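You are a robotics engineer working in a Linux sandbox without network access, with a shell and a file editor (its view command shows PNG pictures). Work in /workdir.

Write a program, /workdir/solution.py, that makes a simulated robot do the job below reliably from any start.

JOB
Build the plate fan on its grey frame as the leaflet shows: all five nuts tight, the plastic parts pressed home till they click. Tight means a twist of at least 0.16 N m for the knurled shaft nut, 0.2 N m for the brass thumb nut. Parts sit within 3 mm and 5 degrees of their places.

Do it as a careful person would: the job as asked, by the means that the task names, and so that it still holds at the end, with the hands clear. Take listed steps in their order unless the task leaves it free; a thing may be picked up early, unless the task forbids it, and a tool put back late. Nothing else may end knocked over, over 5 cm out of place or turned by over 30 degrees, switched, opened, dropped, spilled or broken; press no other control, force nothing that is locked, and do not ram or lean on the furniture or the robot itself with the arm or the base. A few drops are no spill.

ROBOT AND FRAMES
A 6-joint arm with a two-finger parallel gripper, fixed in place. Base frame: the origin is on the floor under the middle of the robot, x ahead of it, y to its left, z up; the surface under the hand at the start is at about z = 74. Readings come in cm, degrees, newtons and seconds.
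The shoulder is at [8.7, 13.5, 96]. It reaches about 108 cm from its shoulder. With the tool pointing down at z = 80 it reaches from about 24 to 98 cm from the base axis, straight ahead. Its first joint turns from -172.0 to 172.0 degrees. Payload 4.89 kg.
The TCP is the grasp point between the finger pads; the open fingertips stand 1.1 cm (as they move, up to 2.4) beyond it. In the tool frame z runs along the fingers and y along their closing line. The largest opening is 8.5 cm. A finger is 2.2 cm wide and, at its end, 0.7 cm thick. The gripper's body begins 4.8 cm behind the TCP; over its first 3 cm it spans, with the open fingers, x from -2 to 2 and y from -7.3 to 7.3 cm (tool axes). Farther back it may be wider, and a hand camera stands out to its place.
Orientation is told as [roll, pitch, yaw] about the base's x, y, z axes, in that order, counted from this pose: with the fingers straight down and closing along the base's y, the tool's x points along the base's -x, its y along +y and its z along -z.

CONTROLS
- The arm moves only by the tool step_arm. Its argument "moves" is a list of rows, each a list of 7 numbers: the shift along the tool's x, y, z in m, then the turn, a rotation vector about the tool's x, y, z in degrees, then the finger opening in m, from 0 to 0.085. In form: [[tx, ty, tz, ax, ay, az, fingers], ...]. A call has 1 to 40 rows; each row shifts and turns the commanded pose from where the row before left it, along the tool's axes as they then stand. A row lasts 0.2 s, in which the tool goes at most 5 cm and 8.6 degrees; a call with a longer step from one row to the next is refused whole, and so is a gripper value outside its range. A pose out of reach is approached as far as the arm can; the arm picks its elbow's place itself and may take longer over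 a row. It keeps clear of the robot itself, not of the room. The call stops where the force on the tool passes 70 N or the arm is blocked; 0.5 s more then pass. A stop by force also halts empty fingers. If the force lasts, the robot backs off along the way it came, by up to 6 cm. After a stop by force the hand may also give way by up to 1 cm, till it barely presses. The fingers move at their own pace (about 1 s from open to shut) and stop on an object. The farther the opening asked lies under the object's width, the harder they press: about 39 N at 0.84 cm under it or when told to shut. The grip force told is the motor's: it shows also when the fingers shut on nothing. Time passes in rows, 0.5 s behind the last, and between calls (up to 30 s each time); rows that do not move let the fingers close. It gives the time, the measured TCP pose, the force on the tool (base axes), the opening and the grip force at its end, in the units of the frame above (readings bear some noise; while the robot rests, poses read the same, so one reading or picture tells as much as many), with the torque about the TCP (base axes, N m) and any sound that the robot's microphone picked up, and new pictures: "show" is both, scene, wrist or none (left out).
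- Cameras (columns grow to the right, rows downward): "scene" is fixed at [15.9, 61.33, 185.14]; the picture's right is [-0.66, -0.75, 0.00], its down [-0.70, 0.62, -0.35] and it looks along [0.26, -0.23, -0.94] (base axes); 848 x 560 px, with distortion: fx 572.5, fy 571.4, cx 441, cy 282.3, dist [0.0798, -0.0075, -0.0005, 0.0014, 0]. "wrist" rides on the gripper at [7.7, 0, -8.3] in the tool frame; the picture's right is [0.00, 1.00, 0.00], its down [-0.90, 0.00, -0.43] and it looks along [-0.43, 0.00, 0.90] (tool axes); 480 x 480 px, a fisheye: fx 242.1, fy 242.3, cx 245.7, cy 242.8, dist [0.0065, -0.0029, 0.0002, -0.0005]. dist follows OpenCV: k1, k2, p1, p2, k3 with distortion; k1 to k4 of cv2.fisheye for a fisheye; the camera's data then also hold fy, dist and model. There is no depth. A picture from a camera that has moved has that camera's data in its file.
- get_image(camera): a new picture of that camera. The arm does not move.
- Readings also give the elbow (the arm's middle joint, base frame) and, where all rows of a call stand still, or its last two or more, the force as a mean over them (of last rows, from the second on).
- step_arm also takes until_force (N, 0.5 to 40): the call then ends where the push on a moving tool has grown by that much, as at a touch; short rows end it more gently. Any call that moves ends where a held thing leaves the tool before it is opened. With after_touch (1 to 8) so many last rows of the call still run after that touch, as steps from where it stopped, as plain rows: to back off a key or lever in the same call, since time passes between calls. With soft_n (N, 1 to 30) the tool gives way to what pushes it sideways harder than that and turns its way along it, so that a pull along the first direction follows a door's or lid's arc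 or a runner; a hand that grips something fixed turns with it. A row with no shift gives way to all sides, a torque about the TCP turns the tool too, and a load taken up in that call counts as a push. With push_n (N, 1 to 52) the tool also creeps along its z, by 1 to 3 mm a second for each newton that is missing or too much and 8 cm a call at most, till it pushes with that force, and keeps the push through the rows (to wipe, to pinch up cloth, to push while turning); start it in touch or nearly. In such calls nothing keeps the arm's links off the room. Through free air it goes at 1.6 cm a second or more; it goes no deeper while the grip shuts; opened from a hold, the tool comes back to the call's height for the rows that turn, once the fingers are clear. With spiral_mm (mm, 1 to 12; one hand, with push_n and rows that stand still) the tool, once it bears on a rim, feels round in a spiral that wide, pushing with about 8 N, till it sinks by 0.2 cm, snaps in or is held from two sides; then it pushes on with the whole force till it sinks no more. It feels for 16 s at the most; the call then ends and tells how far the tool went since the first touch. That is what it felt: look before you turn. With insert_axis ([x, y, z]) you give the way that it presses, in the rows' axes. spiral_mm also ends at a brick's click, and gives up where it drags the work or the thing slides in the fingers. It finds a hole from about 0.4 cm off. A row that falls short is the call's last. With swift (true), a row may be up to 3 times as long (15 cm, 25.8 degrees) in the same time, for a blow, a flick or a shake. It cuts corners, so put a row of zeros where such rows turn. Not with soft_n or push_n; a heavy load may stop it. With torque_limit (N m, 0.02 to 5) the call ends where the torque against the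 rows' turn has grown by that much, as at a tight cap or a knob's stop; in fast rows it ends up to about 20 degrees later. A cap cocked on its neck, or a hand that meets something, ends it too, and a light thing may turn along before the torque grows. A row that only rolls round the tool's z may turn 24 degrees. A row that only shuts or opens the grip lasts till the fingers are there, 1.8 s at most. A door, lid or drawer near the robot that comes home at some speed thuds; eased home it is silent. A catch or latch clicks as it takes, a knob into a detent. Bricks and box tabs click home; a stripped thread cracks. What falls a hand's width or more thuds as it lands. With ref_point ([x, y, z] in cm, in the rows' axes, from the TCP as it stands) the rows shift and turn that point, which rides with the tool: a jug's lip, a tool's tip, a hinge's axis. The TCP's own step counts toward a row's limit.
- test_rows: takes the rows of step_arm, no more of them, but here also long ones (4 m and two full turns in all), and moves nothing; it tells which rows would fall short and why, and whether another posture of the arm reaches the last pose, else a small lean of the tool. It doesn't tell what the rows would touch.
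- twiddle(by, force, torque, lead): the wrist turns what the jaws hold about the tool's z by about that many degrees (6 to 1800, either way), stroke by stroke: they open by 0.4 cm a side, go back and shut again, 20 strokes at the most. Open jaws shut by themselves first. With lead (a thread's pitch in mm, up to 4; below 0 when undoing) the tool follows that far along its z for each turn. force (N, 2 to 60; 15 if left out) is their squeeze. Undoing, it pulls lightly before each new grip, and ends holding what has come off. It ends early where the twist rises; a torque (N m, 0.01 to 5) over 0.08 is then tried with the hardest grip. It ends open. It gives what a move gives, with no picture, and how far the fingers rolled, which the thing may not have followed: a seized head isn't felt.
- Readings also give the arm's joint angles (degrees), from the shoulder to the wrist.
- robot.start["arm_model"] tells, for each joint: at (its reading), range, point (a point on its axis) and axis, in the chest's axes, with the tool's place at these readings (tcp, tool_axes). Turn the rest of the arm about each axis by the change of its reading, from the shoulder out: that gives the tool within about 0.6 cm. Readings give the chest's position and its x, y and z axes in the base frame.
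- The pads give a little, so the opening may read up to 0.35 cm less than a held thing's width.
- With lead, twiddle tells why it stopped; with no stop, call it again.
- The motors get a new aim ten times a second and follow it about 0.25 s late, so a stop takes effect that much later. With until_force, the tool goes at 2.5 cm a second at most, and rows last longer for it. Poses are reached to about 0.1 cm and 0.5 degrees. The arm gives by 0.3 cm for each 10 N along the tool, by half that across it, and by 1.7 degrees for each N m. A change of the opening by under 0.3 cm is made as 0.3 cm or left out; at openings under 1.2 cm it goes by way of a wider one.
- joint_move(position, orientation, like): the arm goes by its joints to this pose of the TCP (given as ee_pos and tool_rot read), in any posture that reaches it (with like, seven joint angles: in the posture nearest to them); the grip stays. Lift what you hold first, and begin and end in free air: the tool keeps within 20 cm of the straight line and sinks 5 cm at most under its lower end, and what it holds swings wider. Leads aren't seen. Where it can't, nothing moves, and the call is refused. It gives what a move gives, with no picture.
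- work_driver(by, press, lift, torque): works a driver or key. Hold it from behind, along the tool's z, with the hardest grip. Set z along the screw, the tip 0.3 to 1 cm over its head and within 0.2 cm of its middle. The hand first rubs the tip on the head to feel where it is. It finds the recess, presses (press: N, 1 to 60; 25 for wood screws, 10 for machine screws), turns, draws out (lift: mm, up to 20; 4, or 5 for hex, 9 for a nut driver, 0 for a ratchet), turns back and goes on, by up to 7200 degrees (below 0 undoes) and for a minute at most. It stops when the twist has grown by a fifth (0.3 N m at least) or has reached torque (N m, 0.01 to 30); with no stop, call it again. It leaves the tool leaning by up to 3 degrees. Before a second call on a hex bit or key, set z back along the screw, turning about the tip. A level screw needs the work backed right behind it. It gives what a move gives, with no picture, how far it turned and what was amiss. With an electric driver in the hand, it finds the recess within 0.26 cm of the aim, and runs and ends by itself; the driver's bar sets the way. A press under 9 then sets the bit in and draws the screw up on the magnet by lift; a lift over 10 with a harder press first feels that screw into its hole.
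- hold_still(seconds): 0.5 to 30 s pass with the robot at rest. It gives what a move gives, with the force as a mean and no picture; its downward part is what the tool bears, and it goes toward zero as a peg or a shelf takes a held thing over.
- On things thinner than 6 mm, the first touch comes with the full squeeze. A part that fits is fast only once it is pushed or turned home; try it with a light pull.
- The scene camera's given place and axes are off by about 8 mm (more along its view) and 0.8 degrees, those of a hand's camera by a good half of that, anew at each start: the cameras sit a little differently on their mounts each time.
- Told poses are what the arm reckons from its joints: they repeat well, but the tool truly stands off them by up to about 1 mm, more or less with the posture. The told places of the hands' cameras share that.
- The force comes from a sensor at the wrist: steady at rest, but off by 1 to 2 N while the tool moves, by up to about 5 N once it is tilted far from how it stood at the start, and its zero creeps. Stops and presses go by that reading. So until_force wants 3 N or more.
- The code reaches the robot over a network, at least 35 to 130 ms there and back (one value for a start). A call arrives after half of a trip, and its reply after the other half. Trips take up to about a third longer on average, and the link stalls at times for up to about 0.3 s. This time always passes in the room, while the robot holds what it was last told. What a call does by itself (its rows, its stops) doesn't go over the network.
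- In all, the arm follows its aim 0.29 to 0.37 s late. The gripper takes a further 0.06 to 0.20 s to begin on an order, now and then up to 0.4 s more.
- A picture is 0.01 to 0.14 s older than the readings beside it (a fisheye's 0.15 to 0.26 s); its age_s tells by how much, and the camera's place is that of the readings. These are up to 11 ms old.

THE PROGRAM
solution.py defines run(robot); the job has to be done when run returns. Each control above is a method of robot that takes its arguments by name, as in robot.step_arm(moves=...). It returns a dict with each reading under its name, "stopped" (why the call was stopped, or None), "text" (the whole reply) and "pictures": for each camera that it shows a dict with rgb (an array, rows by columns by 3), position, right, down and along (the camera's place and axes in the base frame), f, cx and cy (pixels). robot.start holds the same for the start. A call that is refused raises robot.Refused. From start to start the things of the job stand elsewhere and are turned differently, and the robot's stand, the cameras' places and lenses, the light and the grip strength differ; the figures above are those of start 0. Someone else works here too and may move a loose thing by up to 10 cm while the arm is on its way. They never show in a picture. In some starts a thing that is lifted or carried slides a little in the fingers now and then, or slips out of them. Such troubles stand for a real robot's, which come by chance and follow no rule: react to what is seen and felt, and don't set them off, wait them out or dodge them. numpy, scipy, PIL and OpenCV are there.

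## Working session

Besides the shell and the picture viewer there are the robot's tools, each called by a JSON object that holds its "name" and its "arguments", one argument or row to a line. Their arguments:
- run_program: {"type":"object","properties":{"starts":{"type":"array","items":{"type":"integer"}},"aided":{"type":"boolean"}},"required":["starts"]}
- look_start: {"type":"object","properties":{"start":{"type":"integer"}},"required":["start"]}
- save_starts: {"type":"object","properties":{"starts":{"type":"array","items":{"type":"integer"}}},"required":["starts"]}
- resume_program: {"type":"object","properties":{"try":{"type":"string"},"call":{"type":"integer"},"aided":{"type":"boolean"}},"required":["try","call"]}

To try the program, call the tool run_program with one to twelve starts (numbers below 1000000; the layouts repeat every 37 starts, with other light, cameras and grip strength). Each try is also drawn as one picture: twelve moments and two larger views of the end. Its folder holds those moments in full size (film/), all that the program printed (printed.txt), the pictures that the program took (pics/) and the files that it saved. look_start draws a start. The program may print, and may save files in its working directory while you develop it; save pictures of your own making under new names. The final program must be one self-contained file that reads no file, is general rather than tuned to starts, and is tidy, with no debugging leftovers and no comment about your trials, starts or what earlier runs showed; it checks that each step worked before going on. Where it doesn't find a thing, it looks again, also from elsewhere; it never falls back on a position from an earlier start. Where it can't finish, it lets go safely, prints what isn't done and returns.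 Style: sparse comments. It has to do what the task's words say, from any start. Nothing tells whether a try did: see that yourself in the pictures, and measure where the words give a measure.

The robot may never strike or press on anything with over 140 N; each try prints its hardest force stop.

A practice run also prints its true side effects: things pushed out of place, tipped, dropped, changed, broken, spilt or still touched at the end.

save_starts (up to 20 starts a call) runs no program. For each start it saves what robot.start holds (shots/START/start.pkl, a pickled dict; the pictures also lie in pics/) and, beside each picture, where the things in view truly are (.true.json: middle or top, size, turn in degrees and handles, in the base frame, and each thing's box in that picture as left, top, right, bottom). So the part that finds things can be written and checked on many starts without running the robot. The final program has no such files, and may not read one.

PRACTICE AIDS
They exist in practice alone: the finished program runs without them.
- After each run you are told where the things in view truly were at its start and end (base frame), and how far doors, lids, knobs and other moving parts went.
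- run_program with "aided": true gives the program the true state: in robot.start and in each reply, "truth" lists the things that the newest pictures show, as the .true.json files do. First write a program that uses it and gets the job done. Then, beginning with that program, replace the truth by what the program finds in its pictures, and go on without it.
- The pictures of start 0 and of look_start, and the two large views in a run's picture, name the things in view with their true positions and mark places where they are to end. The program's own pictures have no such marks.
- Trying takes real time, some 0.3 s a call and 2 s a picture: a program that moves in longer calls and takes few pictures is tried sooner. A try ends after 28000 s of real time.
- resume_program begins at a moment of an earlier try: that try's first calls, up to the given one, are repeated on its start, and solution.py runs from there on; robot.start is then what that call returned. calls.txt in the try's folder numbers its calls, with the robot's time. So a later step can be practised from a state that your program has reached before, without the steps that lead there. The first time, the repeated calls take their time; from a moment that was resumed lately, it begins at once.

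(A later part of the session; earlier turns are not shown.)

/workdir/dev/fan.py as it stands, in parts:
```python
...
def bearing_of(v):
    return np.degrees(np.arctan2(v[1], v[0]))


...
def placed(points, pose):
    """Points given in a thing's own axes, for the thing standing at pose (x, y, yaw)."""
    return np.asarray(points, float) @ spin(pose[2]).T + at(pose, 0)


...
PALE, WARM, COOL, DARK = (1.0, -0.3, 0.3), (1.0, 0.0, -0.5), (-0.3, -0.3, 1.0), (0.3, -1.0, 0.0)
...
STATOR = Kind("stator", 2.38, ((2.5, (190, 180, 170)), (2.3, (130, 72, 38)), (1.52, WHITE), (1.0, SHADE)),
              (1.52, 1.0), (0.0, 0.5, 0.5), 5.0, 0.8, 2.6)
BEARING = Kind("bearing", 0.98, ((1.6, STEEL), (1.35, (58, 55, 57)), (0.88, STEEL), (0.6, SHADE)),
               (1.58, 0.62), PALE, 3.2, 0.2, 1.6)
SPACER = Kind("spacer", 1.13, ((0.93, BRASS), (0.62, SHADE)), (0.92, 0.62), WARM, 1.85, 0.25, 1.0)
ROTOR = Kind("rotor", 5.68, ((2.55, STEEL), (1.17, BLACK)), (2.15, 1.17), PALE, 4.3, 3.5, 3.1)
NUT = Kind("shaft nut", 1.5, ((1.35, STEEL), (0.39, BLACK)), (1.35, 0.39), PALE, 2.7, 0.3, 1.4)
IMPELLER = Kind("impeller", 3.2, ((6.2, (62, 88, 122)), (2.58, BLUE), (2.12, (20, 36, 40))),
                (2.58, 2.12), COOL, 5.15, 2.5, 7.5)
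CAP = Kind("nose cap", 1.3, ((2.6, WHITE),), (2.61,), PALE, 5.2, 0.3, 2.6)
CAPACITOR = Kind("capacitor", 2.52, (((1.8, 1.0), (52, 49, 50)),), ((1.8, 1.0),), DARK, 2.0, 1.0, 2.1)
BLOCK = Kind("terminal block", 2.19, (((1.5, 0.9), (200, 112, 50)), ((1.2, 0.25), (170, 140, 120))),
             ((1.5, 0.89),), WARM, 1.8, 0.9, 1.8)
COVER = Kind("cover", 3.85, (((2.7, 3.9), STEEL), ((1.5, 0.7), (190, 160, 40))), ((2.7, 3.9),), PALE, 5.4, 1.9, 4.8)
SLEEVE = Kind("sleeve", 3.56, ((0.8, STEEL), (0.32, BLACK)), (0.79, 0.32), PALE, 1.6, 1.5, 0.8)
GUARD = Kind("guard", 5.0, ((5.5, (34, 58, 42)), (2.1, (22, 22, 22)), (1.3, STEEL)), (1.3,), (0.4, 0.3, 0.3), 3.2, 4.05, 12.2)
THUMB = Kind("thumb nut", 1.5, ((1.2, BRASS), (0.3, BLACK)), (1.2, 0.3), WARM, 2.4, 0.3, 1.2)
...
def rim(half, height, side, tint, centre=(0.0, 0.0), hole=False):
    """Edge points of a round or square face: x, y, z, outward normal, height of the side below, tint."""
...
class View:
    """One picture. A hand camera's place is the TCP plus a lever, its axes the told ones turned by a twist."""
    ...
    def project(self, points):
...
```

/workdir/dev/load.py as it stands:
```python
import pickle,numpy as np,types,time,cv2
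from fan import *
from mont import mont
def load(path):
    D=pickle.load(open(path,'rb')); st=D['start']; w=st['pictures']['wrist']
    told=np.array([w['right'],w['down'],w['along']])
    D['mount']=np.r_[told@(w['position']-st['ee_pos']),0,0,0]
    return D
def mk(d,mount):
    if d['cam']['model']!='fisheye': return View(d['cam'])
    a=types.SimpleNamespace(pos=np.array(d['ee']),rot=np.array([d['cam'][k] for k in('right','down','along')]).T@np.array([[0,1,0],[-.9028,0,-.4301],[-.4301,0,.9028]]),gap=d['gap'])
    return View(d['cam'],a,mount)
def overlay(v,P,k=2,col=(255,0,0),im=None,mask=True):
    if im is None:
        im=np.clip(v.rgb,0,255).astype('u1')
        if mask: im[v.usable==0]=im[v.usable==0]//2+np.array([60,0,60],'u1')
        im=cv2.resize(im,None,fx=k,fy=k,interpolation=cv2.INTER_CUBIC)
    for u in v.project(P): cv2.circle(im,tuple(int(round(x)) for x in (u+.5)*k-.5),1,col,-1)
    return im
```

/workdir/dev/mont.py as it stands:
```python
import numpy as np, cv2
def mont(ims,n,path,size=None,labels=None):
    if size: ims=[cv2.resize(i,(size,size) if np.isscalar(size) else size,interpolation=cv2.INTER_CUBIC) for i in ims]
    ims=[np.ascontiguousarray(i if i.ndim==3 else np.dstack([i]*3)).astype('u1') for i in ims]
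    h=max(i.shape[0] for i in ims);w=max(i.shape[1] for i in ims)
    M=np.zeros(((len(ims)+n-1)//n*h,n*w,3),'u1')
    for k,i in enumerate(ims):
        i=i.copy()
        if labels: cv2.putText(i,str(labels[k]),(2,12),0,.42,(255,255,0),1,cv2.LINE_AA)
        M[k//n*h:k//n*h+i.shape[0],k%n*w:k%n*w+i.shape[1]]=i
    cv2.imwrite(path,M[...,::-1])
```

View /workdir/dev/a.png

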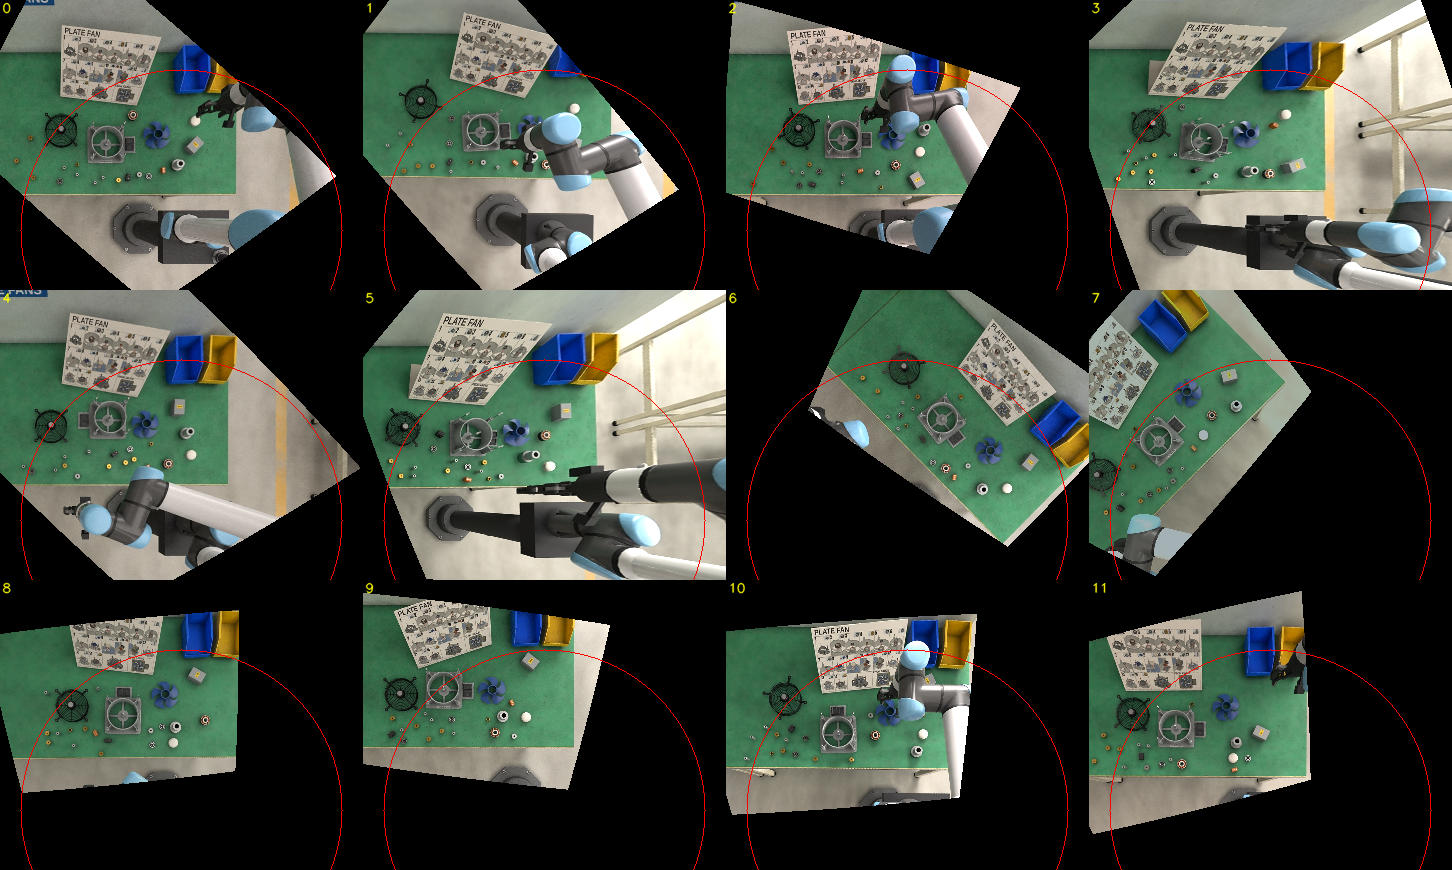

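```bash
cd /workdir/dev; cat > t_slide.py <<'E'
from load import *
import glob
def V(f):
    d=pickle.load(open(f,'rb')); a=types.SimpleNamespace(pos=d['ee'],rot=d['rot'],gap=d['gap']); v=View(d['cam'],a,d['mount']); v.gap=d['gap']; return v
def outline(view):
    g=cv2.GaussianBlur(np.sqrt(np.maximum(view.rgb,0)+4),(0,0),0.9)
    return np.tanh(np.sqrt((cv2.Sobel(g,-1,1,0)**2+cv2.Sobel(g,-1,0,1)**2).sum(2))/6)
def mask(v,kind):
    yaw=bearing_of(-v.tool[:,0])+(90 if kind is COVER else 0)
    P=placed(rim(2.1 if kind is GUARD else kind.rims[0] if kind is not STATOR else 2.5,kind.top,0,PALE)[:,:3],(*v.tcp[:2],yaw))
    m=np.zeros((480,480),'u1'); cv2.fillConvexPoly(m,cv2.convexHull(v.project(P).round().astype('i4')),1)
    return (cv2.dilate(m,np.ones((7,7),'u1'))*v.usable)>0
def slide(a,b,m):
    r,c=np.nonzero(m); A=outline(a)[r,c]; B=outline(b)
    s=np.array([np.corrcoef(A,B[r+d,c])[0,1] for d in range(-40,41)]); i=s.argmax()
    return f'{i-40} {s[i]:.2f} alt {np.r_[s[:max(i-3,0)],s[i+4:]].max():.2f}'
for run,kinds in (('008',[STATOR,BEARING,SPACER,BEARING,ROTOR]),('010',[STATOR,BEARING,SPACER,BEARING,ROTOR,NUT]),('011',[IMPELLER,CAP]),('012',[CAP,CAPACITOR,BLOCK,COVER]+[SLEEVE]*4),('013',[GUARD,THUMB,THUMB])):
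    fs=sorted(glob.glob(f'../runs/{run}_start0/p[0-9]*.pkl')); sh=[i for i,f in enumerate(fs) if 'shut' in f]
    for i,k in zip(sh,kinds):
        a=V(fs[i]); m=mask(a,k)
        print(run,k.name,'|'.join(fs[j].split('_')[-1][:-4]+' '+slide(a,V(fs[j]),m) for j in (i-2,i+1,i+2,i+3)))
E
python3 t_slide.py
```

```text
008 stator hover -24 0.55 alt 0.42|lift 0 0.97 alt 0.38|pre 0 0.83 alt 0.37|free 2 0.69 alt 0.37
008 bearing hover -14 0.49 alt 0.14|lift 0 0.98 alt 0.16|pre 0 0.60 alt 0.23|free 0 0.61 alt 0.18
008 spacer hover -20 0.65 alt 0.38|lift 0 0.79 alt 0.43|pre 0 0.77 alt 0.35|free -25 0.35 alt 0.25
008 bearing hover -5 0.25 alt 0.24|lift 27 0.20 alt 0.17|pre -40 0.32 alt 0.26|free -37 0.30 alt 0.24
008 rotor hover -35 0.26 alt 0.12|lift 0 0.97 alt 0.18|pre 0 0.93 alt 0.17|free 0 0.59 alt 0.14
010 stator hover -24 0.54 alt 0.39|lift 0 0.97 alt 0.37|pre 0 0.85 alt 0.38|free 0 0.72 alt 0.42
010 bearing hover -14 0.45 alt 0.18|lift 0 0.95 alt 0.16|pre 0 0.63 alt 0.21|free 0 0.61 alt 0.16
010 spacer hover -18 0.63 alt 0.40|lift 0 0.73 alt 0.43|pre 0 0.70 alt 0.35|free -25 0.40 alt 0.26
010 bearing hover -16 0.50 alt 0.16|lift 0 0.88 alt 0.16|pre 0 0.81 alt 0.18|free 0 0.63 alt 0.18
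010 rotor hover -34 0.29 alt 0.11|lift 0 0.98 alt 0.18|pre 0 0.93 alt 0.17|free -1 0.52 alt 0.15
010 shaft nut hover -20 0.79 alt 0.37|lift 0 0.98 alt 0.33|pre 0 0.96 alt 0.31|tw 0 0.93 alt 0.27
011 impeller hover -11 0.58 alt 0.27|lift 0 0.95 alt 0.16|pre 0 0.79 alt 0.14|free 7 0.34 alt 0.15
011 nose cap hover -15 0.63 alt 0.44|lift 0 0.97 alt 0.55|pre 0 0.87 alt 0.61|free 6 0.80 alt 0.54
012 nose cap hover -20 0.54 alt 0.41|lift 0 0.97 alt 0.52|pre 0 0.86 alt 0.59|free 0 0.89 alt 0.49
012 capacitor hover -26 0.58 alt 0.37|lift 0 0.99 alt 0.45|pre 0 0.84 alt 0.50|free -18 0.57 alt 0.28
012 terminal block hover -24 0.61 alt 0.32|lift 0 0.98 alt 0.39|pre 0 0.85 alt 0.40|free -22 0.54 alt 0.31
012 cover hover -31 0.50 alt 0.36|lift 0 0.99 alt 0.54|pre 0 0.95 alt 0.56|free -35 0.51 alt 0.34
012 sleeve hover -31 0.46 alt 0.30|lift 0 0.98 alt 0.39|pre 0 0.81 alt 0.30|free 0 0.46 alt 0.43
012 sleeve hover -34 0.55 alt 0.32|lift 0 0.99 alt 0.32|pre 0 0.70 alt 0.32|free 22 0.47 alt 0.37
012 sleeve hover -35 0.52 alt 0.31|lift 0 0.99 alt 0.34|pre 0 0.87 alt 0.34|free 0 0.35 alt 0.34
012 sleeve hover -35 0.56 alt 0.20|lift 0 0.98 alt 0.28|pre 0 0.93 alt 0.26|free 0 0.54 alt 0.22
013 guard hover -16 0.63 alt 0.42|lift 0 0.98 alt 0.40|pre 0 0.96 alt 0.39|free 0 0.92 alt 0.38
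013 thumb nut hover -22 0.83 alt 0.31|lift 0 1.00 alt 0.29|pre 0 0.95 alt 0.31|tw 0 0.93 alt 0.19
013 thumb nut hover -22 0.78 alt 0.44|lift 0 0.99 alt 0.42|pre 0 0.90 alt 0.39|tw -2 0.89 alt 0.42
```

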